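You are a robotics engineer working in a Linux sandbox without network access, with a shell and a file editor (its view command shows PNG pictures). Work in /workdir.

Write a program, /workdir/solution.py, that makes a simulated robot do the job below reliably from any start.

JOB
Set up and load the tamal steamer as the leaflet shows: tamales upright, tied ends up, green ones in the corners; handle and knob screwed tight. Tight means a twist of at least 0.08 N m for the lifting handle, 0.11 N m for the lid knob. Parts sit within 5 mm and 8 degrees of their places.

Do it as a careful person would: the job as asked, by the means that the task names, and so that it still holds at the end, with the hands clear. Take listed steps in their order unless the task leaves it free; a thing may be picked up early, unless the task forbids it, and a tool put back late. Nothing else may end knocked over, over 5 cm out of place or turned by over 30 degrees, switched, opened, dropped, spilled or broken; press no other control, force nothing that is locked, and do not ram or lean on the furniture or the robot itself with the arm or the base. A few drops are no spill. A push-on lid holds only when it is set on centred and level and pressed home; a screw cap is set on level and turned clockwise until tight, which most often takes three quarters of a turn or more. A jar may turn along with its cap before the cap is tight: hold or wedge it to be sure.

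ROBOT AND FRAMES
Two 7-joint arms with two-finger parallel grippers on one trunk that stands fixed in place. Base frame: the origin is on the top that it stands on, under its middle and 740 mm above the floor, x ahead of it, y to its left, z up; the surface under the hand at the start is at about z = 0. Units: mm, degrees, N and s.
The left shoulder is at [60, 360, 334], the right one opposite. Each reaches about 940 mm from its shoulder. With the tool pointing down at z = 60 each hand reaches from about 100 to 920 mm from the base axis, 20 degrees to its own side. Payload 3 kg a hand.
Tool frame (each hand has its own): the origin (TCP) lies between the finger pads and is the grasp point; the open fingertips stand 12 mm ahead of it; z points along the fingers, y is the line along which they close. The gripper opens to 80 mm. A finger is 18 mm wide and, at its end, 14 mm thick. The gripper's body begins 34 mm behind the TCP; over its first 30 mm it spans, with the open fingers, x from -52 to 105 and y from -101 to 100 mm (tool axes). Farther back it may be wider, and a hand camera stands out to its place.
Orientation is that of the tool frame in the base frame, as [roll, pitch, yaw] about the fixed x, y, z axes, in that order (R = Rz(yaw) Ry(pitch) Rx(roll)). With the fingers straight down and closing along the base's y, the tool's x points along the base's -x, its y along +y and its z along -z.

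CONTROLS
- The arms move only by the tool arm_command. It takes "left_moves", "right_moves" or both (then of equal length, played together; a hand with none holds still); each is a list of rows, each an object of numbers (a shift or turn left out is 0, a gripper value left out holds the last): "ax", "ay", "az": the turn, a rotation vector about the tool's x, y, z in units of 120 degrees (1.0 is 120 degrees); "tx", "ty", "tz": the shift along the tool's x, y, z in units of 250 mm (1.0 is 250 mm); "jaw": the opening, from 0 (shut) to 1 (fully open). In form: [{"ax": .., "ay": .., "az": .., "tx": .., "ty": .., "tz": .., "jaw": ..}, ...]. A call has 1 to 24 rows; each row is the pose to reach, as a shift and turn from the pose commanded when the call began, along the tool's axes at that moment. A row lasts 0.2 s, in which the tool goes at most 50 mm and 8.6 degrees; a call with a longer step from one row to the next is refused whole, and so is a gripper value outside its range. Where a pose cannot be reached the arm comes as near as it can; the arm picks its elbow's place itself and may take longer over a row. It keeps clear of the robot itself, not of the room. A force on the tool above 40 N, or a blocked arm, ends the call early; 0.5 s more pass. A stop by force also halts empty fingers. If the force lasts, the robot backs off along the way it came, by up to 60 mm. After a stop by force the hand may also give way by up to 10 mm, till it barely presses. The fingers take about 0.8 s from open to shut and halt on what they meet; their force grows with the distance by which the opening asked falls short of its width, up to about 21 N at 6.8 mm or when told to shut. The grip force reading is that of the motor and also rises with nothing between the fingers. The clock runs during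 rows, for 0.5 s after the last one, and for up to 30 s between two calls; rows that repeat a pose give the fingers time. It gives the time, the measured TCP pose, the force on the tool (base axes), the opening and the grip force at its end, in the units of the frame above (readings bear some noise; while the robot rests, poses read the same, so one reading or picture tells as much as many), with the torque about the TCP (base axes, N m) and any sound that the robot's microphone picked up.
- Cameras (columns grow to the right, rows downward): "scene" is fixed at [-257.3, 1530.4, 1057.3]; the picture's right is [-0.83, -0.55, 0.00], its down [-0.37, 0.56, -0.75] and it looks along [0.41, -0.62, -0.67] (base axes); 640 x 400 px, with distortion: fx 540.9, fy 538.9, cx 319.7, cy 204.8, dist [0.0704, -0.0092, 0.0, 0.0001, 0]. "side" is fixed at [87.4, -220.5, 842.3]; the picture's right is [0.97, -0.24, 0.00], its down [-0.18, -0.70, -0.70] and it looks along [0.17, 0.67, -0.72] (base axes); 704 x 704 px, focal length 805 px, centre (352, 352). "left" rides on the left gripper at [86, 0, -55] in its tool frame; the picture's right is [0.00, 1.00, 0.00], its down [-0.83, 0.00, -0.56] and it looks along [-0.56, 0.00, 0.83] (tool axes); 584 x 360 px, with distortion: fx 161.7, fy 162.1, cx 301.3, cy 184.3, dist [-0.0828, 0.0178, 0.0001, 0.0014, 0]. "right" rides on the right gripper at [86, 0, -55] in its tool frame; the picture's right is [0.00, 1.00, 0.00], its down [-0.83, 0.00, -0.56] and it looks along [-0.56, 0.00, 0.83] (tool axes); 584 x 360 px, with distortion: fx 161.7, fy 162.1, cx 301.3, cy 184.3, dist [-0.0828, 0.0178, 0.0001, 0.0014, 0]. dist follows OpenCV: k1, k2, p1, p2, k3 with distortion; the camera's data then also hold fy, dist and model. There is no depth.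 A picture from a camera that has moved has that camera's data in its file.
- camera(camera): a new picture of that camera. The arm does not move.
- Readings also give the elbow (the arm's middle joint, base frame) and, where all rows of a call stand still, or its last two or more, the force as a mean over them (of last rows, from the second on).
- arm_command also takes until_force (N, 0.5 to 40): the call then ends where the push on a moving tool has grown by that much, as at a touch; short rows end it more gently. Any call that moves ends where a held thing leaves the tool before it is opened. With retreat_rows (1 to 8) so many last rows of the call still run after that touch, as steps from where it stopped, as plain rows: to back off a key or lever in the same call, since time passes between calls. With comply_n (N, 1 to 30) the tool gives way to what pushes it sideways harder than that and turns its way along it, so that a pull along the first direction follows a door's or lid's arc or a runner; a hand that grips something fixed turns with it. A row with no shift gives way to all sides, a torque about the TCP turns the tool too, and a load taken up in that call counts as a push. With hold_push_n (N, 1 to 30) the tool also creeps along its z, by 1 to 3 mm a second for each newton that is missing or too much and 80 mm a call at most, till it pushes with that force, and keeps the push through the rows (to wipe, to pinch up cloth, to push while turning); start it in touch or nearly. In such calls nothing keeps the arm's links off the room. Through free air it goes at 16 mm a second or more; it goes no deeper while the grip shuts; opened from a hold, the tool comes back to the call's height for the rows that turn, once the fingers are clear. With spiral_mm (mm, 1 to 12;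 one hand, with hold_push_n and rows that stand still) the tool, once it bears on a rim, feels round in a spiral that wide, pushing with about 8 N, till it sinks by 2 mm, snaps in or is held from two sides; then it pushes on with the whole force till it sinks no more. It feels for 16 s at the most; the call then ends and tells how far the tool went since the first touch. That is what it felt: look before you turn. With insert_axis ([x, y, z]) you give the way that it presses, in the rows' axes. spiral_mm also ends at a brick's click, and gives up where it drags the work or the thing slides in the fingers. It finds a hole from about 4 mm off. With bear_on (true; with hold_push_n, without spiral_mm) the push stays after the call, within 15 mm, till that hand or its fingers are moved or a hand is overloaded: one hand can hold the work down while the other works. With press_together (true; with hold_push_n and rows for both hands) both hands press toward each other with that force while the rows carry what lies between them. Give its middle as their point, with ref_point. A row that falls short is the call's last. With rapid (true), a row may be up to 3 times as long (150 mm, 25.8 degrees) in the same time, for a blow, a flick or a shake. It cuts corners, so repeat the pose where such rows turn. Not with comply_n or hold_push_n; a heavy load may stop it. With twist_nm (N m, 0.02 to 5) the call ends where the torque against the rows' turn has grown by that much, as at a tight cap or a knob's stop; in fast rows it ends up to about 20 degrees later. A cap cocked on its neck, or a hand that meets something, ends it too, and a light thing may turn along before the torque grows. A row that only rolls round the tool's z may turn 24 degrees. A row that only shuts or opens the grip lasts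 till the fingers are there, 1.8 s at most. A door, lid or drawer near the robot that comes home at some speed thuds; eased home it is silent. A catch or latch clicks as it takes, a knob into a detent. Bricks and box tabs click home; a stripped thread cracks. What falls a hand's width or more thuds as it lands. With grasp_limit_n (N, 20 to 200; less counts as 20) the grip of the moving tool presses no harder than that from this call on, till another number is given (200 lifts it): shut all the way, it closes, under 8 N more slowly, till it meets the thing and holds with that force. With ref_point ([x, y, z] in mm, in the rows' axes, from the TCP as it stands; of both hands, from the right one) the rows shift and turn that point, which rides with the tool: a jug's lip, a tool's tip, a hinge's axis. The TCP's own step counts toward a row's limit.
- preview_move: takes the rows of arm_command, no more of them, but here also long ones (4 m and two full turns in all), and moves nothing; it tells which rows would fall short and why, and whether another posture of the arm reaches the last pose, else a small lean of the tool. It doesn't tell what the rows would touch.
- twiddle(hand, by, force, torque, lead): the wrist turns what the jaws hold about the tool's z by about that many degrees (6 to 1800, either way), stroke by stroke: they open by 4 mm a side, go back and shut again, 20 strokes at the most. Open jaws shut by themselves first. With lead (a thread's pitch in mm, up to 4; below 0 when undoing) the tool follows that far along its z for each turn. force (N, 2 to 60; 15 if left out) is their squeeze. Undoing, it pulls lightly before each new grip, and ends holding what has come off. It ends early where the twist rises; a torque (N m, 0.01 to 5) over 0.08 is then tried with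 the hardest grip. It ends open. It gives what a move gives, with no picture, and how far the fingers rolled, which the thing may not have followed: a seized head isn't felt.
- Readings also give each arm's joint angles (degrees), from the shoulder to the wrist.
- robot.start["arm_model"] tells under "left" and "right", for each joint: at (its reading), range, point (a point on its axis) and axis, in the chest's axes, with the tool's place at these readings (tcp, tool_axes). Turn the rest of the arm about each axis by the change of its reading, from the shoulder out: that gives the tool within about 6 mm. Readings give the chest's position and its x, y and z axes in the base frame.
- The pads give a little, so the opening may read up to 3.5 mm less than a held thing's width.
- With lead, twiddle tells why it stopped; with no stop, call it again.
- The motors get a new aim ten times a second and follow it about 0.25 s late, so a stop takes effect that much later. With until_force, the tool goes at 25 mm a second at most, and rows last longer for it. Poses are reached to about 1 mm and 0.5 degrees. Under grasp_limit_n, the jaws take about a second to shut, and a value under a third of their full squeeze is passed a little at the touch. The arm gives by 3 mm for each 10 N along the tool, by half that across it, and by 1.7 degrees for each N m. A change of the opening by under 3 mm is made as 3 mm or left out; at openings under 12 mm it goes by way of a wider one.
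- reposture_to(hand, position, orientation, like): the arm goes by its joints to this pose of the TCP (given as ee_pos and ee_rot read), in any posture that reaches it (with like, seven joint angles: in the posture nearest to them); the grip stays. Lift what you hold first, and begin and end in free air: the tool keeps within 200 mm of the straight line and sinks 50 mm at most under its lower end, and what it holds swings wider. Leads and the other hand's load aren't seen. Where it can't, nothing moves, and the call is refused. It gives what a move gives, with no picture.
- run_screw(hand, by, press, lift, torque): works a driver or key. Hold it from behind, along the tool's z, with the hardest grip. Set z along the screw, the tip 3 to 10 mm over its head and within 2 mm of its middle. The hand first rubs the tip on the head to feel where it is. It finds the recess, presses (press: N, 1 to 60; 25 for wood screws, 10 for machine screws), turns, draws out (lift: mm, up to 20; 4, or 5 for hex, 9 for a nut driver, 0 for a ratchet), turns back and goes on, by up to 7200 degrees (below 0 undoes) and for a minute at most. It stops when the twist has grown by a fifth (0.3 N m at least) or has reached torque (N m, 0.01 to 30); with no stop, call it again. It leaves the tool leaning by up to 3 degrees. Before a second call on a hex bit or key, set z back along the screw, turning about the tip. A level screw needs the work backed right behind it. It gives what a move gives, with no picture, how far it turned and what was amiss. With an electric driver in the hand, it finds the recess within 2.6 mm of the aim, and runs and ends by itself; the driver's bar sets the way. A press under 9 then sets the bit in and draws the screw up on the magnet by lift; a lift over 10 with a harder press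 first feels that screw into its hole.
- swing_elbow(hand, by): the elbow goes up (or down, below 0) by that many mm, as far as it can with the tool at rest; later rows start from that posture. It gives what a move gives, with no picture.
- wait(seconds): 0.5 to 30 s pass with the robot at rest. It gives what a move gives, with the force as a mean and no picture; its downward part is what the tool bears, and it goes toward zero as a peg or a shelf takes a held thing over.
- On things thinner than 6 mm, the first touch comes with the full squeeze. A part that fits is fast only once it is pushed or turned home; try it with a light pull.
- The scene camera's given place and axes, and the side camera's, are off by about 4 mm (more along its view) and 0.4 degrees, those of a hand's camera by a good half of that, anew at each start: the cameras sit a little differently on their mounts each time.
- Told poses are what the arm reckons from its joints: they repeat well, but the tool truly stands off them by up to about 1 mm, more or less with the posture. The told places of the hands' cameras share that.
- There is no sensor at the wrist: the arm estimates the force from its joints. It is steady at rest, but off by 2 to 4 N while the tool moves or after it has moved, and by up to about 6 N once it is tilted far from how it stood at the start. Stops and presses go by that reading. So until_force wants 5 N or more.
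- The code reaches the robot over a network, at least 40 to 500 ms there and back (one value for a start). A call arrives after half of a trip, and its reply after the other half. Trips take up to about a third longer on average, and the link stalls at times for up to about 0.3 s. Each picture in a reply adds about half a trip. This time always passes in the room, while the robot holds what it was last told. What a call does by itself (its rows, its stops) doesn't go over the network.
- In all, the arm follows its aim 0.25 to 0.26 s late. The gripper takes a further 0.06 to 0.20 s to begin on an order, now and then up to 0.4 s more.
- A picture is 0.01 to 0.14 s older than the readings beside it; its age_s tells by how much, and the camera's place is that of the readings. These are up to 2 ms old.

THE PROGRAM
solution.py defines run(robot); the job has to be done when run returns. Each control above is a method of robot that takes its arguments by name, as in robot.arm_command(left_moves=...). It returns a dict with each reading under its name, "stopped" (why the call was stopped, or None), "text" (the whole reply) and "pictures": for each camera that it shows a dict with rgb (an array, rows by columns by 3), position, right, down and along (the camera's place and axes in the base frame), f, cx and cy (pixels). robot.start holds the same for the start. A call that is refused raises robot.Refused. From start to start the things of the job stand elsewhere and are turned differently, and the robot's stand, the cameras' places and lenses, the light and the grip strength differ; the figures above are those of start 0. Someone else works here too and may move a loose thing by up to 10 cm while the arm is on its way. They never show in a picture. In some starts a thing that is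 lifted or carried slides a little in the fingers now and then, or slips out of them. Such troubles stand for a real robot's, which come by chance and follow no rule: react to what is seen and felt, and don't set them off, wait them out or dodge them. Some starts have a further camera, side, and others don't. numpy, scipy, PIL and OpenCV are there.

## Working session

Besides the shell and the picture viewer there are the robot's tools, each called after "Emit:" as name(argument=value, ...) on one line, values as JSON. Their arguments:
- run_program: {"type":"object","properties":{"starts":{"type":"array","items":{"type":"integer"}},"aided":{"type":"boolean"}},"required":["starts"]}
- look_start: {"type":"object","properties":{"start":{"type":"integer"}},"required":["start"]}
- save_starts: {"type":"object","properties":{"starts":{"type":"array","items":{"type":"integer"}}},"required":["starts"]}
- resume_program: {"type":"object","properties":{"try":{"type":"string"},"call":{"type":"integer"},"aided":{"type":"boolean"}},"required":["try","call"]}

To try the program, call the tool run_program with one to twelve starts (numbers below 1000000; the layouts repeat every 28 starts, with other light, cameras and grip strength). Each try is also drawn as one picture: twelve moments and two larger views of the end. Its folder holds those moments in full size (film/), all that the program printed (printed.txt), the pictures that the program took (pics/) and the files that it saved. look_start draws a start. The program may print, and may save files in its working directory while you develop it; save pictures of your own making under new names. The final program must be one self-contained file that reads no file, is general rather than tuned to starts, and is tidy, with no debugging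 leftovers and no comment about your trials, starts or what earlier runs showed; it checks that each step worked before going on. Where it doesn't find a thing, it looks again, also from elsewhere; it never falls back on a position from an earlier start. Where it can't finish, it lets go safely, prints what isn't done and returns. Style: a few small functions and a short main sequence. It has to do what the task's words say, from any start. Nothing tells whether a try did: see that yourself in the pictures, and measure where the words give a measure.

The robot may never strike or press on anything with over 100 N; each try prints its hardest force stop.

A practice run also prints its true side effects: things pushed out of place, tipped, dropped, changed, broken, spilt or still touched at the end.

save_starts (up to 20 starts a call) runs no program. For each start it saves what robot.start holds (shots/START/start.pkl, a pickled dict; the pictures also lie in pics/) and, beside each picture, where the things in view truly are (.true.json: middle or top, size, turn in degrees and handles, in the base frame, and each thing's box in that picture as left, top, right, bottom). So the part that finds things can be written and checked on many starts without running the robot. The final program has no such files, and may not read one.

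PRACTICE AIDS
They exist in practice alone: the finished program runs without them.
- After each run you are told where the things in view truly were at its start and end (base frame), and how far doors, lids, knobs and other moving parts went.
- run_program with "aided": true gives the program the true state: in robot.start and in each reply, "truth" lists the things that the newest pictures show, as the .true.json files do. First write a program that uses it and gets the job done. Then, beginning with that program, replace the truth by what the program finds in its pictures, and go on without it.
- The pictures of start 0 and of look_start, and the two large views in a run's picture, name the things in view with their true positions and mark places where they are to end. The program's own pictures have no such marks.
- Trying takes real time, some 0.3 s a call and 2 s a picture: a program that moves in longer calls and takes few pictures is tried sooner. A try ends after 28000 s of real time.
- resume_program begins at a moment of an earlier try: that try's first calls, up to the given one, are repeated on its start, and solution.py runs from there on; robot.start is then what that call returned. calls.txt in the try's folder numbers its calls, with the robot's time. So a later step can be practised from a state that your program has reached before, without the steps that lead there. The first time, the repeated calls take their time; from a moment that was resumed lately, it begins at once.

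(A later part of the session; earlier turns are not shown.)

```bash
cd /workdir && ls && wc -l src/*.py && cat src/arm.py
```

```text
build.py
c1.py
c2.py
c3.py
c4.py
c4o.py
c5.py
c6.py
c7.py
c8.py
c9.py
d1.py
d10.py
d11.py
d12.py
d2.py
d3.py
d4.py
d5.py
d6.py
d7.py
d8.py
d9.py
dump.py
ed.py
endcheck.py
ev.sh
exp
explib.py
f1.py
f2.py
g1.py
g2.py
g3.py
geo.py
kin.py
lay.py
lf.py
lg.py
lg47.py
mont.py
mounts.pkl
p1.py
p2.py
p3.py
p4.py
p5.py
p6.py
p7.py
p8.py
pics
poses.pkl
runs
s1.py
s10.py
s11.py
s12.py
s2.py
s3.py
s4.py
s5.py
s6.py
s7.py
s8.py
s9.py
shots
sm.sh
solution.py
src
src_029
src_047
src_055
st1.py
start0
strays.pkl
t0.py
t1.py
t10.py
t11.py
t12.py
t2.py
t3.py
t4.py
t5.py
t6.py
t7.py
t8.py
t9.py
tv.sh
v
vt.py
x1.py
z1.py
  212 src/arm.py
   67 src/dev.py
  675 src/job.py
  511 src/see.py
 1465 total
"""Sets up and loads the tamal steamer with the left arm and the camera on its hand."""
from collections import namedtuple
from contextlib import suppress
from functools import partial
from itertools import product
from types import SimpleNamespace

import cv2
import numpy as np
from scipy.optimize import least_squares
from scipy.spatial.transform import Rotation

UP = np.array([0.0, 0.0, 1.0])
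SHOULDER = np.array([60.0, 360.0, 334.0])
CAMERA = np.array([86.0, 0.0, -55.0])
OVERHEAD = 34.0


class Trouble(Exception):
    pass


# Geometry. A pose is (x, y, z, yaw), with pitch and roll if need be; models are lists of convex solids, given by their corners.

def turn(axis, degrees):
    return Rotation.from_euler(axis, degrees, degrees=True).as_matrix()


def heading(yaw):
    return np.array([np.cos(np.radians(yaw)), np.sin(np.radians(yaw)), 0.0])


def bearing(point):
    return np.degrees(np.arctan2(point[1] - SHOULDER[1], point[0] - SHOULDER[0]))


def wrap(angle, middle=0.0, period=360):
    return (angle - middle + period / 2) % period - period / 2 + middle


def at(point, z):
    return np.array([point[0], point[1], z], float)


def apart(one, other):
    return np.hypot(one[0] - other[0], one[1] - other[1])


def tool_axes(yaw, lean, bank=0.0):
    """Fingers down and closing across yaw; lean tips the wrist toward yaw, away from the camera, and bank tips it sideways."""
    return turn("ZYX", np.stack([yaw, lean, bank], -1)) * [-1, 1, -1]


def overhead(camera, yaw):
    """The tool's pose with which the hand camera looks straight down from that point."""
    return np.asarray(camera, float) - tool_axes(yaw, OVERHEAD) @ CAMERA, yaw, OVERHEAD


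def placed(points, pose):
    return points @ turn("ZYX", [*pose[3:], 0, 0, 0][:3]).T + pose[:3]


def tilt(pose):
    return np.degrees(np.arccos(turn("ZYX", pose[3:])[2, 2]))


def circle(radius, z, count=48, depth=None):
    angle = np.arange(count) * 2 * np.pi / count
    return np.c_[radius * np.cos(angle), (depth or radius) * np.sin(angle), np.full(count, z)]


def lathe(*sections, count=48, flatten=1.0):
    return np.vstack([circle(flatten * radius, z, count, radius) for radius, z in sections])


def tube(one, other, radius):
    ball = lathe(*[(radius * np.cos(a), radius * np.sin(a)) for a in (-1.2, -0.6, 0, 0.6, 1.2)], count=12)
    return np.vstack([ball + one, ball + other])


def box(x, y, z, spacing=1000):
    ticks = [np.linspace(low, high, 2 + int((high - low) / spacing)) for low, high in (x, y, z)]
    return np.stack(np.meshgrid(*ticks), -1).reshape(-1, 3)


# Motion

class Arm:
    def __init__(self, robot, side):
        self.robot, self.side, self.reply = robot, side, robot.start
        self.yaw, self.mount, self.table = 0.0, np.zeros(6), np.full(3, 180.0)
        self.strength, self.taken_at, self.let_go, self.view = None, None, None, None
        self.adopt()

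    def read(self, name):
        return self.reply[f"{self.side}_{name}"]

    def measured(self):
        return np.array(self.read("ee_pos"), float), turn("xyz", self.read("ee_rot"))

    def adopt(self, yaw_near=None):
        """Takes the measured pose as the commanded one."""
        self.pos, self.rot = self.measured()
        self.goal = self.pos
        yaw, self.lean, self.bank = Rotation.from_matrix(self.rot * [-1, 1, -1]).as_euler("ZYX", degrees=True)
        self.yaw = wrap(yaw, self.yaw if yaw_near is None else yaw_near)

    def row(self, pos, rot):
        shift = self.rot.T @ (pos - self.pos) / 250
        twist = Rotation.from_matrix(self.rot.T @ rot).as_rotvec(degrees=True) / 120
        return dict(zip(("tx", "ty", "tz", "ax", "ay", "az"), map(float, [*shift, *twist])))

    def send(self, rows, **options):
        self.reply = self.robot.arm_command(**{f"{self.side}_moves": rows}, **options)
        stopped = self.reply["stopped"]
        if stopped:
            self.adopt()
            if "left the tool" in stopped:
                self.taken_at, self.let_go = None, self.goal
                raise Trouble("it slipped out of the fingers")
        return stopped

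    def arrive(self, waypoint):
        """Checks that the waypoint was reached and corrects a share of the error with the next move."""
        self.goal, (self.yaw, self.lean, self.bank) = waypoint[:3], waypoint[3:]
        pos, rot = self.measured()
        aimed = tool_axes(*waypoint[3:])
        gap = Rotation.from_matrix(aimed.T @ rot).as_rotvec(degrees=True)
        if np.linalg.norm(pos - self.goal) > 6 or np.linalg.norm(gap) > 3:
            self.adopt()
            raise Trouble("the arm fell short of a pose")
        self.pos = self.goal + 0.3 * (pos - self.goal)
        self.rot = aimed @ Rotation.from_rotvec(0.3 * gap, degrees=True).as_matrix()

    def move(self, pos=None, yaw=None, lean=None, bank=None, jaw=None, step=40, **options):
        """A straight move. With until_force it tells whether it ended at a touch."""
        here = (self.goal, self.yaw, self.lean, self.bank)
        way = np.hstack([0 * old if new is None else new - old for old, new in zip(here, (pos, yaw, lean, bank))])
        count = max(1, int(np.ceil(max(np.linalg.norm(way[:3]) / step, np.hypot(abs(way[3]) + abs(way[5]), way[4]) / 7.5))))
        path = [np.hstack(here) + way * (k + 1) / count for k in range(count)]
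        for first in range(0, count, 24):
            part = path[first:first + 24]
            rows = [self.row(p[:3], tool_axes(*p[3:])) for p in part]
            if jaw is not None:
                rows[0]["jaw"] = jaw / 80
            if self.send(rows, **options):
                if "until_force" in options:
                    return True
                raise Trouble("the hand met something on its way")
            self.arrive(part[-1])
        return False

    def rise(self, height):
        if self.goal[2] < height - 2:
            self.move(at(self.goal, height))

    def lower(self, pos, step=5, force=10):
        """A move that ends at a touch; a touch counts when it is felt twice."""
        for _ in range(2):
            if not self.move(pos, step=step, until_force=force):
                return

    def travel(self, pos, yaw=0.0, lean=0.0, bank=0.0, jaw=None, above=210):
        """Up, across and down; a short way is taken directly, a long one keeps away from the table's far side."""
        if apart(pos, self.goal) > 30 or abs(yaw - self.yaw) > 30:
            self.rise(above)
            over, far = at(pos, max(above, pos[2])), abs(pos[1] - self.goal[1]) > 250
            if far and self.goal[0] > 530:
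                self.move(np.r_[450, self.goal[1:]])
            if far and pos[0] > 530:
                self.move(np.r_[450, over[1:]], yaw, lean, bank)
            self.move(over, yaw, lean, bank, jaw)
        if np.linalg.norm(np.r_[pos - self.goal, yaw - self.yaw, lean - self.lean, bank - self.bank]) > 0.05:
            self.move(pos, yaw, lean, bank, jaw)

    def straighten_elbow(self):
        if abs(self.read("joint angles")[2]) > 35:
            with suppress(Trouble):
                self.rise(270)
            neutral = [-bearing(self.goal), 0, 0, 150, 0, 60, self.yaw - bearing(self.goal)]
            self.reply = self.robot.reposture_to(hand=self.side, position=self.read("ee_pos"), orientation=self.read("ee_rot"),
                                                 like=[float(angle) for angle in neutral])
            self.adopt()

    def jaws(self, opening, limit=200):
        self.send([{"jaw": opening / 80}], grasp_limit_n=limit)
        return self.read("gripper_width")

    def reach_round(self, pos, slack=2.5):
        """Goes down with the open fingers on either side of a thing."""
        self.lower(pos)
        if np.linalg.norm(self.goal - pos) > slack:
            raise Trouble("the fingers met something")

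    def hold(self):
        self.taken_at = (self.goal, self.yaw, self.lean)

    def release(self, margin=10):
        self.taken_at, self.let_go = None, self.goal if self.taken_at else self.let_go
        self.jaws(min(80, self.read("gripper_width") + margin))

    def look(self):
        picture = self.robot.camera(camera=self.side)["pictures"][self.side]
        self.view = View(picture, self.measured(), self.read("gripper_width"), self.mount, self.table)
        return self.view

    def look_down(self, camera, yaw=0.0, above=210):
        self.straighten_elbow()
        self.travel(*overhead(camera, yaw), jaw=80, above=above)
        return self.look()
```

```bash
cd /workdir && cat src/see.py
```

```text
# Pictures

def ramp(value, zero, one):
    return np.clip((value - zero) / (one - zero), 0, 1)


def sample(image, pixels):
    pixels = np.asarray(pixels, np.float32).reshape(len(pixels), -1, 2)
    return cv2.remap(image, pixels, None, cv2.INTER_LINEAR, borderMode=cv2.BORDER_CONSTANT)


class View:
    """One picture of the hand camera, with colours relative to the table's."""

    def __init__(self, picture, tool, opening, mount, table):
        self.picture, self.tool = picture, tool
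        self.matrix = np.array([[picture["f"], 0, picture["cx"]], [0, picture["fy"], picture["cy"]], [0, 0, 1.0]])
        self.remount(mount)
        self.r, self.g, self.b = cv2.split(np.float32(np.asarray(picture["rgb"]) / table))
        self.free = np.zeros_like(self.r)
        self.free[2:int(picture["cy"] + 0.72 * picture["fy"]), 2:-2] = 1
        for side in (1, -1):
            for part in FINGER:
                corners = self.project(tool[0] + ((part + [0, opening / 2, 0]) * [1, side, 1]) @ tool[1].T)
                cv2.fillConvexPoly(self.free, cv2.convexHull(np.int32(corners.round())), 0)

    def remount(self, mount):
        told = np.array([self.picture[axis] for axis in ("right", "down", "along")], float)
        self.place = self.picture["position"] + mount[:3] @ told
        self.axes = Rotation.from_rotvec(mount[3:], degrees=True).as_matrix() @ told

    def flat(self, points):
        seen = (points - self.place) @ self.axes.T
        return np.clip(seen[..., :2] / np.maximum(seen[..., 2:], 1e-3), -4, 4)

    def project(self, points):
        x, y = np.moveaxis(self.flat(points), -1, 0)
        k1, k2, p1, p2, k3 = self.picture["dist"]
        rr = x * x + y * y
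        gain = 1 + rr * (k1 + rr * (k2 + rr * k3))
        bent = [x * gain + 2 * p1 * x * y + p2 * (rr + 2 * x * x), y * gain + p1 * (rr + 2 * y * y) + 2 * p2 * x * y]
        return np.stack(bent, -1) * self.matrix.diagonal()[:2] + self.matrix[:2, 2]

    def plan(self, feature, centre, half, pitch=1.0):
        """The feature as seen from straight above on the level of centre, and the place of each cell."""
        ticks = np.arange(-int(half / pitch), int(half / pitch) + 1) * pitch
        points = np.stack(np.meshgrid(ticks, ticks, [0.0], indexing="ij"), -1)[:, :, 0] + centre[:3]
        return sample(feature, self.project(points)), points

    def values(self, feature, points):
        return sample(feature, self.project(points))


def table_colour(view):
    colours = np.asarray(view.picture["rgb"])[view.free > 0]
    low, high = np.percentile(colours.sum(1), (55, 85))
    return np.median(colours[(colours.sum(1) >= low) & (colours.sum(1) <= high)], 0)


def ratio(low, high):
    return (low + 0.02) / (high + 0.02)


def blue(view):
    return ramp(ratio(view.r, view.b), 0.8, 0.55) * ramp(ratio(view.g, view.b), 1.0, 0.85)


def red(view):
    return ramp(ratio(view.g, view.r), 0.6, 0.45)


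def green(view):
    leaf = ramp(ratio(view.r, view.g), 1.0, 0.88) * ramp(ratio(view.b, view.g), 0.9, 0.75)
    return cv2.morphologyEx(leaf, cv2.MORPH_CLOSE, np.ones((7, 7), np.uint8))


def yellowish(view):
    return ratio(view.g, view.r) - ratio(view.b, view.g)


def corn(view):
    hue, yellow = ratio(view.g, view.r), cv2.blur(yellowish(view), (3, 3))
    return ramp(yellow - np.percentile(yellow[view.free > 0], 60), 0.06, 0.11) * ramp(hue, 0.68, 0.75) * ramp(hue, 1.2, 1.1)


def wood(view):
    return ramp(ratio(view.b, view.r), 0.8, 0.65) * ramp(ratio(view.g, view.r), 0.92, 0.84) * (1 - red(view))


def black(view):
    return ramp(np.maximum(view.r, view.b) / np.percentile(view.g[view.free > 0], 75), 0.6, 0.4)


def soot(view):
    return ramp(view.g / np.percentile(view.g[view.free > 0], 75), 0.6, 0.22) * ramp(abs(view.r - view.b) / (view.g + 0.25), 0.32, 0.2)


def dark(view):
    return ramp(np.maximum(view.r, view.b) / np.percentile(view.g[view.free > 0], 75), 0.8, 0.65)


def thin_dark(image, size):
    around = cv2.morphologyEx(image, cv2.MORPH_CLOSE, cv2.getStructuringElement(cv2.MORPH_ELLIPSE, (size, size)))
    return (around - image) / (around + 0.05)


def silvery(view):
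    tint = cv2.blur(ratio(view.b, view.r), (3, 3))
    steel = np.maximum(ramp(tint, 1.02, 1.07), ramp(view.g, 0.85, 0.6)).clip(0.6) * ramp(tint, 0.75, 0.9) * ramp(tint, 3.0, 2.2)
    holes = cv2.morphologyEx(np.float32(thin_dark(view.g, 5) > 0.12), cv2.MORPH_CLOSE, np.ones((13, 13)))
    return steel * (1 - cv2.morphologyEx(holes, cv2.MORPH_OPEN, np.ones((13, 13))))


def dim(view):
    return -view.r


def unblue(view):
    return view.r - 0.3 * view.b


def leafy(view):
    return 2 * view.g - view.r - view.b


def outline(view, solids, pose):
    """Model points on the visible silhouette of convex solids, with their outward directions in the picture."""
    flats = [np.float32(view.flat(placed(solid, pose))) for solid in solids]
    orders = [cv2.convexHull(flat, returnPoints=False)[:, 0] for flat in flats]
    points, normals = [], []
    for k, solid in enumerate(solids):
        loop = solid[np.r_[orders[k], orders[k][0]]]
        length = np.r_[0, np.cumsum(np.linalg.norm(np.diff(view.project(placed(loop, pose)), axis=0), axis=1))]
        marks = np.arange(0, length[-1], max(1.5, length[-1] / 300))
        here, ahead = (np.stack([np.interp(marks + d, length, c) for c in loop.T], 1) for d in (0, 0.3))
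        pixels = view.project(placed(here, pose))
        along = view.project(placed(ahead, pose)) - pixels
        keep = sample(view.free, pixels)[:, 0] > 0.99
        for other in set(range(len(solids))) - {k}:
            hull = flats[other][orders[other]]
            keep &= [cv2.pointPolygonTest(hull, tuple(p), True) < -0.004 for p in view.flat(placed(here, pose))]
        points.append(here[keep])
        normals.append((along[:, ::-1] * [1, -1] / (np.linalg.norm(along, axis=1, keepdims=True) + 1e-9))[keep])
    return np.vstack(points), np.vstack(normals)


def steepest_drop(feature, pixels, normals, reach):
    offsets = np.arange(-reach, reach + 0.1, 0.25)
    rays = pixels[:, None] + offsets[:, None] * normals[:, None]
    drop = sample(feature, rays - 0.75 * normals[:, None]) - sample(feature, rays + 0.75 * normals[:, None])
    best = np.argmax(drop * np.exp(-0.5 * (offsets / reach) ** 2), 1)
    weight = np.maximum(drop, 0) ** 3 * (abs(offsets - offsets[best, None]) <= 1.25) + 1e-12
    return (weight * offsets).sum(1) / weight.sum(1), drop[np.arange(len(drop)), best]


def fit(views, edge, solids, pose, free=(0, 1), reaches=(7, 4, 2.5)):
    """Lays a model's silhouette on the places where the edge feature drops. Gives the pose and the share that agrees."""
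    pose, free, features = np.array(pose, float), list(free), [edge(view) for view in views]
    for reach in reaches:
        outlines = [outline(view, solids, pose) for view in views]
        if min(len(points) for points, _ in outlines) < 20:
            return pose, 0.0

        def pixels():
            return [view.project(placed(points, pose)) for view, (points, _) in zip(views, outlines)]

        def misses(values):
            pose[free] = values[1:]
            return ((np.vstack(pixels()) - before) * np.vstack(normals)).sum(1) + values[0] - offset

        before, normals, guess = np.vstack(pixels()), [normal for _, normal in outlines], np.r_[0, pose[free]]
        offset, drop = np.hstack([steepest_drop(*ray, reach) for ray in zip(features, pixels(), normals)])
        sure = ramp(drop, 0.02, max(0.05, np.median(drop)))
        best = least_squares(lambda v: np.r_[sure * misses(v), 2 * v[0], 0.02 * (v - guess)], guess, loss="cauchy", f_scale=reach / 6)
        agreed = np.mean((abs(misses(best.x)) < 1.2) & (drop > 0.03))
    return pose, agreed


def template(solid_list, yaw, pitch):
    """Weights that reward a band inside a model's outline, seen from above, and punish one outside it."""
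    half = int(max(np.linalg.norm(solid[:, :2], axis=1).max() for solid in solid_list) / pitch) + 8
    shape = np.zeros((2 * half + 1, 2 * half + 1), np.uint8)
    for solid in solid_list:
        corners = placed(solid, [0, 0, 0, yaw])[:, 1::-1] / pitch + half
        cv2.fillConvexPoly(shape, cv2.convexHull(np.int32(corners.round())), 1)
    inside, outside = (cv2.distanceTransform(side, cv2.DIST_L2, 3) for side in (shape, 1 - shape))
    inside, outside = (inside > 1) & (inside < 9), (outside > 1) & (outside < 6)
    return inside / inside.sum() - outside / outside.sum()


def candidates(view, thing, near, half, pitch=2.0):
    """Poses at which the thing's colour fills its outline, the best first."""
    mask, points = view.plan(thing.colour(view) * view.free, at(near, near[2] + thing.level), half + 110, pitch)
    scores = np.array([cv2.filter2D(mask, -1, template(thing.rough, yaw, pitch), borderType=cv2.BORDER_CONSTANT) for yaw in thing.yaws])
    best = scores.max(0) * (np.abs(points[..., :2] - near[:2]).max(2) <= half)
    for _ in range(8):
        cell = np.unravel_index(np.argmax(best), best.shape)
        if best[cell] < 0.4:
            return
        yield np.r_[at(points[cell], near[2]), thing.yaws[np.argmax(scores[(slice(None), *cell)])]]
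        best[np.linalg.norm(points - points[cell], axis=2) < 42] = 0


def find_all(view, thing, near, half):
    """Poses at which the thing's outline fits the picture and each of its solids shows its colour."""
    free = (0, 1, 3) if len(thing.yaws) > 1 else (0, 1)
    colour, found = thing.colour(view), []
    for guess in candidates(view, thing, near, half):
        pose, agreed = fit([view], thing.edge, thing.solids, guess, free)
        filled = min(view.values(colour, placed((solid + solid.mean(0)) / 2, pose)).mean() for solid in thing.solids)
        if agreed > thing.agreement and filled > 0.55 and all(apart(pose, other) > 30 for other in found):
            found.append(pose)
    return found


def find_tamales(view, near, half, colour):
    """The middles of the tamales of that colour, with x toward the tuft."""
    lying = find_all(view, tamal(colour, False), at(near, 24), half + 40)
    upright = [pose for pose in find_all(view, tamal(colour, True), at(near, 0), half) if all(apart(pose, other) > 65 for other in lying)]
    return [np.r_[pose, 0, 0] for pose in lying] + [np.r_[at(pose, 49), -90, -90, 0] for pose in upright]


def find_tamal(view, near, half, colour):
    return min(find_tamales(view, near, half, colour), key=partial(apart, near), default=None)


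def stands(pose):
    return pose[4] < -60


def refine_tamal(views, pose):
    """Two views give a tamal's height and the tilt of a lying one."""
    edge, free = (yellowish, (0, 1, 2)) if stands(pose) else (leafy, (0, 1, 2, 3, 4))
    return fit(views, edge, LYING, pose, free, (7, 5, 3, 2.5))[0]


def plumb_lean(view, colour):
    """The tool's lean at which a tamal that may have sagged in the fingers hangs plumb, from where its base shows."""
    angles, (pos, rot) = np.arange(-10, 80), view.tool
    rims = np.array([box((10, 10), (-8, 8), (89, 89), 4) @ (rot @ turn("y", angle)).T for angle in angles])
    covered = np.cumsum(view.values(colour(view), pos + rims).mean(1) - 0.4)
    if covered.max() < 4 or np.argmax(covered) == len(angles) - 1:
        raise Trouble("the tamal does not hang in the fingers as it should")
    return -float(angles[np.argmax(covered)])


def find_pot(view, near, half):
    """The pot's middle from its rim, and its yaw from its two grips."""
    bars = np.array([[side * x, y, 81.4] for side in (1, -1) for x, y in [(120, -14), (120, 0), (120, 14), (111, 27), (111, -27)]])
    lines = thin_dark(view.r, 11) * view.free
    for pose in [near] * (len(near) == 4) + list(candidates(view, POT, at(near, 0), half)):
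        pose = fit([view], dim, POT.rough, pose)[0]
        match = [view.values(lines, placed(bars, np.r_[pose[:3], yaw])).mean() for yaw in range(-90, 90)]
        pose, agreed = fit([view], dim, POT.solids, np.r_[pose[:3], np.argmax(match) - 90], (0, 1, 3), (4, 2.5, 2.5))
        if max(match) > 0.25 and agreed > 0.5:
            return pose
    return None


def find_lid(view, near, half):
    """The lid by its outline and its bare boss; from close by, the boss gives the middle."""
    for pose in find_all(view, LID, near, half):
        if view.values(blue(view), placed(circle(4, 58), pose)).mean() < 0.6 < view.values(blue(view), placed(circle(25, 53), pose)).mean():
            centre, agreed = fit([view], unblue, BOSS, pose, reaches=(6, 3, 2))
            return centre if agreed > 0.6 else pose
    return None


def find_leaflet(view, near, half):
    """The near corner of the leaflet's foot, from the blue disc that is printed there."""
    places = at(near, 33) + box((-half, half), (-half, half), (0, 0), 4)
    inside, outside = (view.values(blue(view), places[:, None] + circle(radius, 0, 16) @ turn("y", -59).T).mean(1) for radius in (20, 33))
    return places[np.argmax(inside - outside)] - [20, 85, 33] if max(inside - outside) > 0.7 else None


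def stands_free(view, pose, radius, z):
    return view.values(black(view) + 1 - view.free, placed(circle(radius, z), pose)).mean() < 0.4


def find_handle(view, near, half):
    """The handle in its wooden socket, or right where it is expected."""
    for pose in find_all(view, HANDLE, at(near, 0), half):
        in_socket = view.values(wood(view), placed(circle(15, 8), pose)).mean() > 0.25 and apart(pose, SHOULDER) > 300
        if stands_free(view, pose, 26, 68) and (in_socket or half < 150 and apart(pose, near) < 15):
            return pose
    return None


def find_knob(view, near, half):
    knobs = find_all(view, KNOB, near, half)
    return next((pose for pose in knobs if stands_free(view, pose, 34, 20) and view.values(blue(view), placed(circle(24, 20), pose)).mean() < 0.2), None)


def find_stand(view, near, half):
    """The middle of the two red dividers in their stand."""
    for pose in candidates(view, RED_PAIR, at(near, 0), half):
        pose, agreed = fit([view], RED_PAIR.edge, RED_PAIR.solids, pose, (0, 1, 3), (10, 7, 4, 2.5))
        if agreed > 0.4:
            return pose
    return None


def find_top_edge(view, near, silver):
    """A standing divider seen from right above: a bright line with two slots, or a red line with two ends."""
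    feature = view.g if silver else view.r - view.g
    stations, across = np.arange(-40, 41, 2.0) * (1 if silver else 1.6), np.arange(-12, 12.1, 0.25)
    grid = np.stack(np.meshgrid(stations, across, [0.0], indexing="ij"), -1)[:, :, 0]
    strip = view.values(feature, placed(grid, near))
    ridge = cv2.blur(strip, (9, 1)) - np.maximum(*(np.roll(cv2.blur(strip, (9, 1)), shift, 1) for shift in (14, -14)))
    offsets = across[16:-16][np.argmax(ridge[:, 16:-16], 1)]
    line = least_squares(lambda v: v[0] + v[1] * stations - offsets, [np.median(offsets), 0], loss="cauchy", f_scale=0.4)
    if np.mean(abs(line.fun) < 1) < 0.7:
        return None
    pose = np.r_[placed(np.array([0, line.x[0], 0]), near), near[3] + np.degrees(line.x[1])]
    ticks, shifts = np.arange(-100, 100.1, 0.25), np.arange(-14, 14.01, 0.1)
    profile = cv2.GaussianBlur(view.values(feature, placed(np.outer(ticks, [1, 0, 0]), pose)), (1, 9), 0)[:, 0]
    level = np.log(np.maximum(profile, 0) + 0.1)
    marks = [(19, 0.5), (23.5, -1), (28, 0.5)] if silver else [(75, 1), (77, -1)]
    score = sum(weight * np.interp(shifts + side * x, ticks, level) for x, weight in marks for side in (1, -1))
    if score.max() < 0.25:
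        return None
    weight = np.maximum(score - 0.7 * score.max(), 0) * (abs(shifts - shifts[np.argmax(score)]) < 2.5)
    return np.r_[pose[:3] + heading(pose[3]) * np.average(shifts, weights=weight), pose[3]]


def guess_rack(view, near, half):
    """The pose and apparent scale at which the rack's rings of holes cover most dark spots."""
    grey, points = view.plan(view.g, near, half + 75)
    spots = view.plan(view.free, near, half + 75)[0] * thin_dark(grey, 9)
    options = []
    for scale in np.arange(0.92, 1.07, 0.02):
        radius = np.hypot(*np.mgrid[-75:76, -75:76]) / scale
        kernel = np.cos((radius - 21.2) * 2 * np.pi / 13.7) * (radius > 14.4) * (radius < 69.2)
        score = cv2.filter2D(spots, -1, kernel, borderType=cv2.BORDER_CONSTANT)
        options.append((score.max(), scale, np.argmax(score)))
    _, scale, cell = max(options)
    poses = [np.r_[points.reshape(-1, 3)[cell], yaw] for yaw in range(180)]
    return max(poses, key=lambda p: sample(spots, (placed(scale * HOLES, p) - points[0, 0])[:, 1::-1]).sum()), scale


def find_rack(view, near, half):
    """The rack's pose, with the numbers and the pixels of the holes that were seen."""
    pose, scale = guess_rack(view, near, half)
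    values = np.r_[pose[[0, 1, 3]], scale]
    patch = box((-4, 4), (-4, 4), (0, 0), 0.5)
    patch = patch[np.linalg.norm(patch, axis=1) < 4.2]

    def holes(v):
        return placed(v[3] * HOLES, [v[0], v[1], near[2], v[2]])

    for _ in range(3):
        cells = holes(values)[:, None] + patch
        grey = view.values(view.g, cells)
        weight = np.maximum(np.percentile(grey, 45, axis=1, keepdims=True) - grey, 1e-6)
        found = (cells * weight[..., None]).sum(1) / weight.sum(1)[:, None]
        good = (grey.min(1) < 0.94 * np.percentile(grey, 75, axis=1)) & (view.values(view.free, cells).min(1) > 0.99)
        if good.sum() < 30:
            return None
        values = least_squares(lambda v: (holes(v) - found)[good].ravel(), values, loss="cauchy", f_scale=0.4).x
    good &= np.linalg.norm(holes(values) - found, axis=1) < 1.2
    pose[[0, 1, 3]] = values[:3]
    return (pose, good, view.project(found[good])) if good.sum() >= (50 if half > 150 else 30) else None


def rack_pose(view, near, half):
    sighting = find_rack(view, near, half)
    return sighting and sighting[0]


def solve_mount(views, sightings):
    """The camera's error on its mount that makes all sightings of the rack agree."""
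    pose = sightings[-1][0]

    def misses(values):
        holes = placed(HOLES, [values[6], values[7], pose[2], values[8]])
        errors = [0.3 * values[:3], 3 * values[3:6]]
        for view, (own, good, pixels) in zip(views, sightings):
            view.remount(values[:6])
            twin = holes if np.cos(np.radians(own[3] - pose[3])) > 0 else 2 * holes.mean(0) - holes
            errors.append((view.project(twin[good]) - pixels).ravel())
        return np.concatenate(errors)

    best = least_squares(misses, np.r_[np.zeros(6), pose[[0, 1, 3]]], loss="soft_l1", f_scale=0.3)
    return best.x[:6], np.median(abs(misses(best.x)))


def behind_pot(view, points, pot):
    share = (98 - points[..., 2:]) / (view.place[2] - points[..., 2:])
    inside = [np.linalg.norm((p - pot[:3])[..., :2], axis=-1) < 93 for p in (points, points + share * (view.place - points))]
    return (share[..., 0] > 0) & (inside[0] != inside[1])


def facing(view, poses):
    """Axes for a turned part: z is its own, x lies across the line of sight, and y shows in the picture the same way as z."""
    axis, sight = turn("ZYX", poses[:, 3:])[..., 2], poses[:, :3] - view.place
    across = np.cross(axis, sight)
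    across /= np.linalg.norm(across, axis=1, keepdims=True)
    return np.stack([across, np.cross(axis, across) * np.sign((axis * sight).sum(1, keepdims=True)), axis], 1)


def match(views, layers, stray, poses, margin, pot):
    """How well each pose puts the thing's edges where its colour ends, and its marks on narrow streaks."""
    probes, own = np.vstack([stray.marks, stray.edges]), turn("ZYX", poses[:, 3:]).transpose(0, 2, 1)
    total, count, edge = 0, 1, np.arange(len(probes)) >= len(stray.marks)
    for view, layer in zip(views, layers):
        axes = facing(view, poses) if stray.turned else own
        points, out = probes[:, :3] @ axes + poses[:, None, :3], probes[:, 3:] @ axes
        deep, inner, outer = (view.values(layer, points + way * out) for way in (
            np.where(edge, -7 - margin, -5)[:, None], np.where(edge, -margin, 0)[:, None], np.where(edge, margin, 5)[:, None]))
        step, inside, across = (np.linalg.norm((one - other)[..., :3], axis=2) for one, other in [(inner, outer), (inner, deep), (deep, outer)])
        plain = 0.2 * (1 - outer[..., 3]) + 0.8 * np.tanh(4 * step) * (1 - 0.7 * np.tanh(3 * inside))
        border = inner[..., 3] * (deep[..., 3] * (1 - 0.5 * outer[..., 3]) * np.tanh(step / 1.5) if stray.turned else plain)
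        streak = np.tanh(4 * (np.minimum(step, inside) - across).clip(0))
        seen = view.values(view.free, points) * ~behind_pot(view, points, pot)
        total, count = total + seen * np.where(edge, border, streak), count + seen
    streaks = (total / count)[:, ~edge].sum(1) / 2 * (margin < 4 or stray.turned)
    sunk = np.minimum(poses[:, 2] + (own[..., 2] @ stray.body[::3].T).min(1), 0)
    return (total / count)[:, edge].mean(1) * (1 + streaks) * (1 + 0.06 * stray.turned * own[:, 2, 2]) + 0.05 * sunk


def find_stray(views, stray, near, pot, possible):
    """The pose of a thing that may lie anyhow, and its match: many unlike guesses are improved by ever smaller random steps."""
    layers = [np.dstack([np.log(np.dstack([view.r, view.g, view.b]) + 0.1), stray.colour(view)]) for view in views]
    random = np.random.default_rng()
    poses = np.r_[at(near, 50), 0, 0, 0] + random.uniform(-1, 1, (32000, 6)) * [130, 130, 50, 90, 40, 90]
    for margin, keep in zip(np.geomspace(10, 2.3 if stray.turned else 1.3, 32), np.geomspace(1200, 8, 32).astype(int)):
        scores = match(views, layers, stray, poses, margin, pot) * possible(poses)
        poses = poses[np.argsort(-scores)]
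        cells = np.c_[poses[:, :5] // 20, poses[:, 5] % 180 // 45]
        best = poses[np.sort(np.unique(cells, axis=0, return_index=True)[1])[:keep]]
        sizes = np.linspace(0, margin, 1000 // keep + 3)[:, None, None] * [1, 1, 1, 1, 1, 2.5]
        poses = np.vstack([*(best + sizes * random.normal(size=(len(sizes), *best.shape))), best + [0, 0, 0, 0, 0, 180]])
    return best[0], scores.max()


# The parts, in millimetres

BOARD, RACK_TOP, RACK_SEAT, LID_SEAT = 14.0, 20.2, 24.4, 90.0
Thing = namedtuple("Thing", "solids rough level colour edge yaws agreement", defaults=[[0], 0.6])

FINGER = [box((-10, 10), (-1, 16), (-10, 13)), np.vstack([box((-11, 11), (0, 20), (-8, -4)), box((-14, 14), (10, 44), (-34, -30))])]
HOLES = np.vstack([circle(21.2 + 13.7 * ring, 0, 10 + 6 * ring) for ring in range(4)])
POT_BODY = [lathe((90, 2), (94.2, 96.4), (91.8, 98.8), count=96)]
POT_GRIPS = [tube([side * x0, y0, 81.4], [side * x1, y1, 81.4], 3.3) for side in (1, -1)
             for x0, y0, x1, y1 in [(95, 27.5, 112, 27.5), (95, -27.5, 112, -27.5), (120, -19.5, 120, 19.5)]]
LID_SOLIDS = [lathe((86, 0), (96, 8.4), (96, 11.4)), lathe((85.3, 12), (85.3, 42.8), (10, 54))]
BOSS = [lathe((8.7, 56.2), (8.7, 58.2)), lathe((2.2, 55), (2.2, 68))]
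HANDLE_HEAD = [lathe((11.7, 55.5), (11.7, 72.4), (8.7, 76))]
KNOB_SOLIDS = [lathe((10.7, 0), (10.7, 14)), lathe((16.5, 15.4), (16.5, 26), (15, 27.5))]
RED_PLATES = [box((-76, 76), (y - 1.5, y + 1.5), (25, 60)) for y in (-17, 17)]
UPRIGHT = [lathe((15.8, 0), (18.1, 5), (18.6, 42), (17.8, 57), (15.8, 67), (8.4, 79), count=24, flatten=0.85),
           lathe((8.4, 79), (13, 97.5), count=24, flatten=0.82)]
LYING = [solid[:, ::-1] + [-49, 0, 0] for solid in UPRIGHT]

HAND = np.vstack([box((-32, 32), (-101, 101), (-100, -34), 8.5), box((-52, -32), (-20, 20), (-90, -38), 8.5),
                  box((69, 116), (-21, 21), (-86, -43), 8.5), lathe(*[(50, z) for z in range(-290, -99, 19)])])
FINGER_CORE = np.vstack([box((-9, 9), (0, 14), (-26, 9), 8), box((-11, 11), (14, 28), (-34, -26), 8)])
ROOM = [circle(102, 450) + at(SHOULDER, 0), box((745, 1200), (-400, 1200), (0, 900))]
POT_ROOM = [tube(one, other, 2.5) for one, other in zip(circle(93, 101), np.roll(circle(93, 101), 1, 0))]
POT_ROOM += [circle(92, RACK_SEAT), circle(12, 120), box((95, 124), (-31, 31), (0, 90)), box((-124, -95), (-31, 31), (0, 90))]
LEAFLET = [box((0.6 * z + 6, 300), (-4, 600), (z, z + 5)) for z in range(0, 450, 5)]
STAND = [box((-56, 56), (-102, 34), (0, 6)), box((-56, -40), (-102, 34), (0, 22)), box((40, 56), (-102, 34), (0, 22))]
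SOCKET = [box((-17, 17), (-17, 17), (0, 24))]
TAMAL_ROOM = [tube([x, 0, 0], [x, 0, 0], radius) for x, radius in [(-32, 18), (-5, 18), (16, 15), (38, 12)]]

POT = Thing(POT_BODY + POT_GRIPS, POT_BODY, 97, blue, dim)
LID = Thing(LID_SOLIDS, LID_SOLIDS[1:], 43, blue, dim)
HANDLE = Thing(HANDLE_HEAD, HANDLE_HEAD, 68, dark, dim)
KNOB = Thing(KNOB_SOLIDS, KNOB_SOLIDS, 22, black, dim)
FITTED_KNOB = Thing(KNOB_SOLIDS, KNOB_SOLIDS, 22, lambda view: 1 - blue(view), lambda view: -blue(view))
RED_PAIR = Thing(RED_PLATES, [np.vstack(RED_PLATES)], 55, red, lambda view: view.r - 1.5 * view.g, range(-90, 90, 6))


# For a thing that may lie anyhow: edges and marks are points with the way across them; grips are a point, the axis to close
# along (on a turned part, across), the width and the slack in degrees; within `topple` degrees of upright it can be let go.
Stray = namedtuple("Stray", "colour body edges marks grips enough topple turned", defaults=[0, False])


def divider(silver):
    half = 84.5 if silver else 76
    stations = np.linspace(-half + 10, half - 10, 9)
    edges = [[x, 27 * side, 0, 0, side, 0] for x in stations for side in (1, -1)]
    edges += [[half * side, y, 0, side, 0, 0] for y in (-18, -6, 6, 18) for side in (1, -1)]
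    slots = [[x, y, 0, 1, 0, 0] for x in (-23.5, 23.5) for y in (6, 13, 20)]
    grips = [([x, 0, 0], 1, 54, 16) for x in stations] + [([x, y, 0], 2, 3, 40) for x in stations[::2] for y in (-17, 17)]
    return Stray(silvery if silver else red, box((-half, half), (-27, 27), (0, 0), 6), edges, slots, grips, 0.4)


def rim(radius, z, end, angles):
    """Edges of a turned part's upper (1) or lower (-1) end, at these angles to either side of its middle."""
    ways = [(side * np.sin(angle), end * np.cos(angle)) for angle in np.radians(angles) for side in (1, -1)]
    return [[radius * x, radius * y, z, x, y, y] for x, y in ways]


STRAY_HANDLE = Stray(soot, lathe((8, -64), (8, -56), (5.5, -45), (5.5, -25), (11.7, -10), (11.7, 0), (11.7, 10), count=12),
                     rim(11.2, 8.5, 1, (18, 54)) + rim(11.7, 4, 1, [90]) + rim(11.7, -10, -1, [50]) + rim(11.7, -6, -1, [90]),
                     [[0, 0, z, 2.2, 0, 0] for z in (-58, -44, -30, -19)], [([0, 0, 0], 2, 23.3, 4), ([0, 0, -30], 2, 11, 30)], 0.88, 6, True)
STRAY_KNOB = Stray(soot, lathe((10.7, -21), (10.7, -12), (16.5, -6), (16.5, 6), count=12),
                   rim(16.2, 5.5, 1, (15, 45, 80)) + rim(16.5, -5.6, -1, (55, 85)) + rim(10.7, -21, -1, (20, 60)) + rim(10.7, -15, -1, [90]),
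                   np.zeros((0, 6)), [([0, 0, 0], 2, 32.5, 10), ([0, 0, -15], 2, 21.4, 15)], 0.4, 22, True)
STRAY_LID = Stray(blue, lathe((86, 0), (96, 10), (85, 26), (85, 43), (60, 46), (35, 50), (9, 54), count=36),
                  rim(85.3, 43, 1, (10, 30, 50, 70)) + rim(96, 9, -1, (10, 30, 50, 70)),
                  [[0, 0, 57, *3 * heading(angle)] for angle in range(0, 180, 30)], [([0, 0, 71.5], 2, 5.2, 5)], 0.7, 6, True)


def tamal(colour, upright):
    if upright:
        return Thing(UPRIGHT, UPRIGHT, 60, colour, yellowish, [20, 70], 0.4)
    return Thing(LYING, LYING, 3, colour, leafy, range(-180, 180, 10))
```

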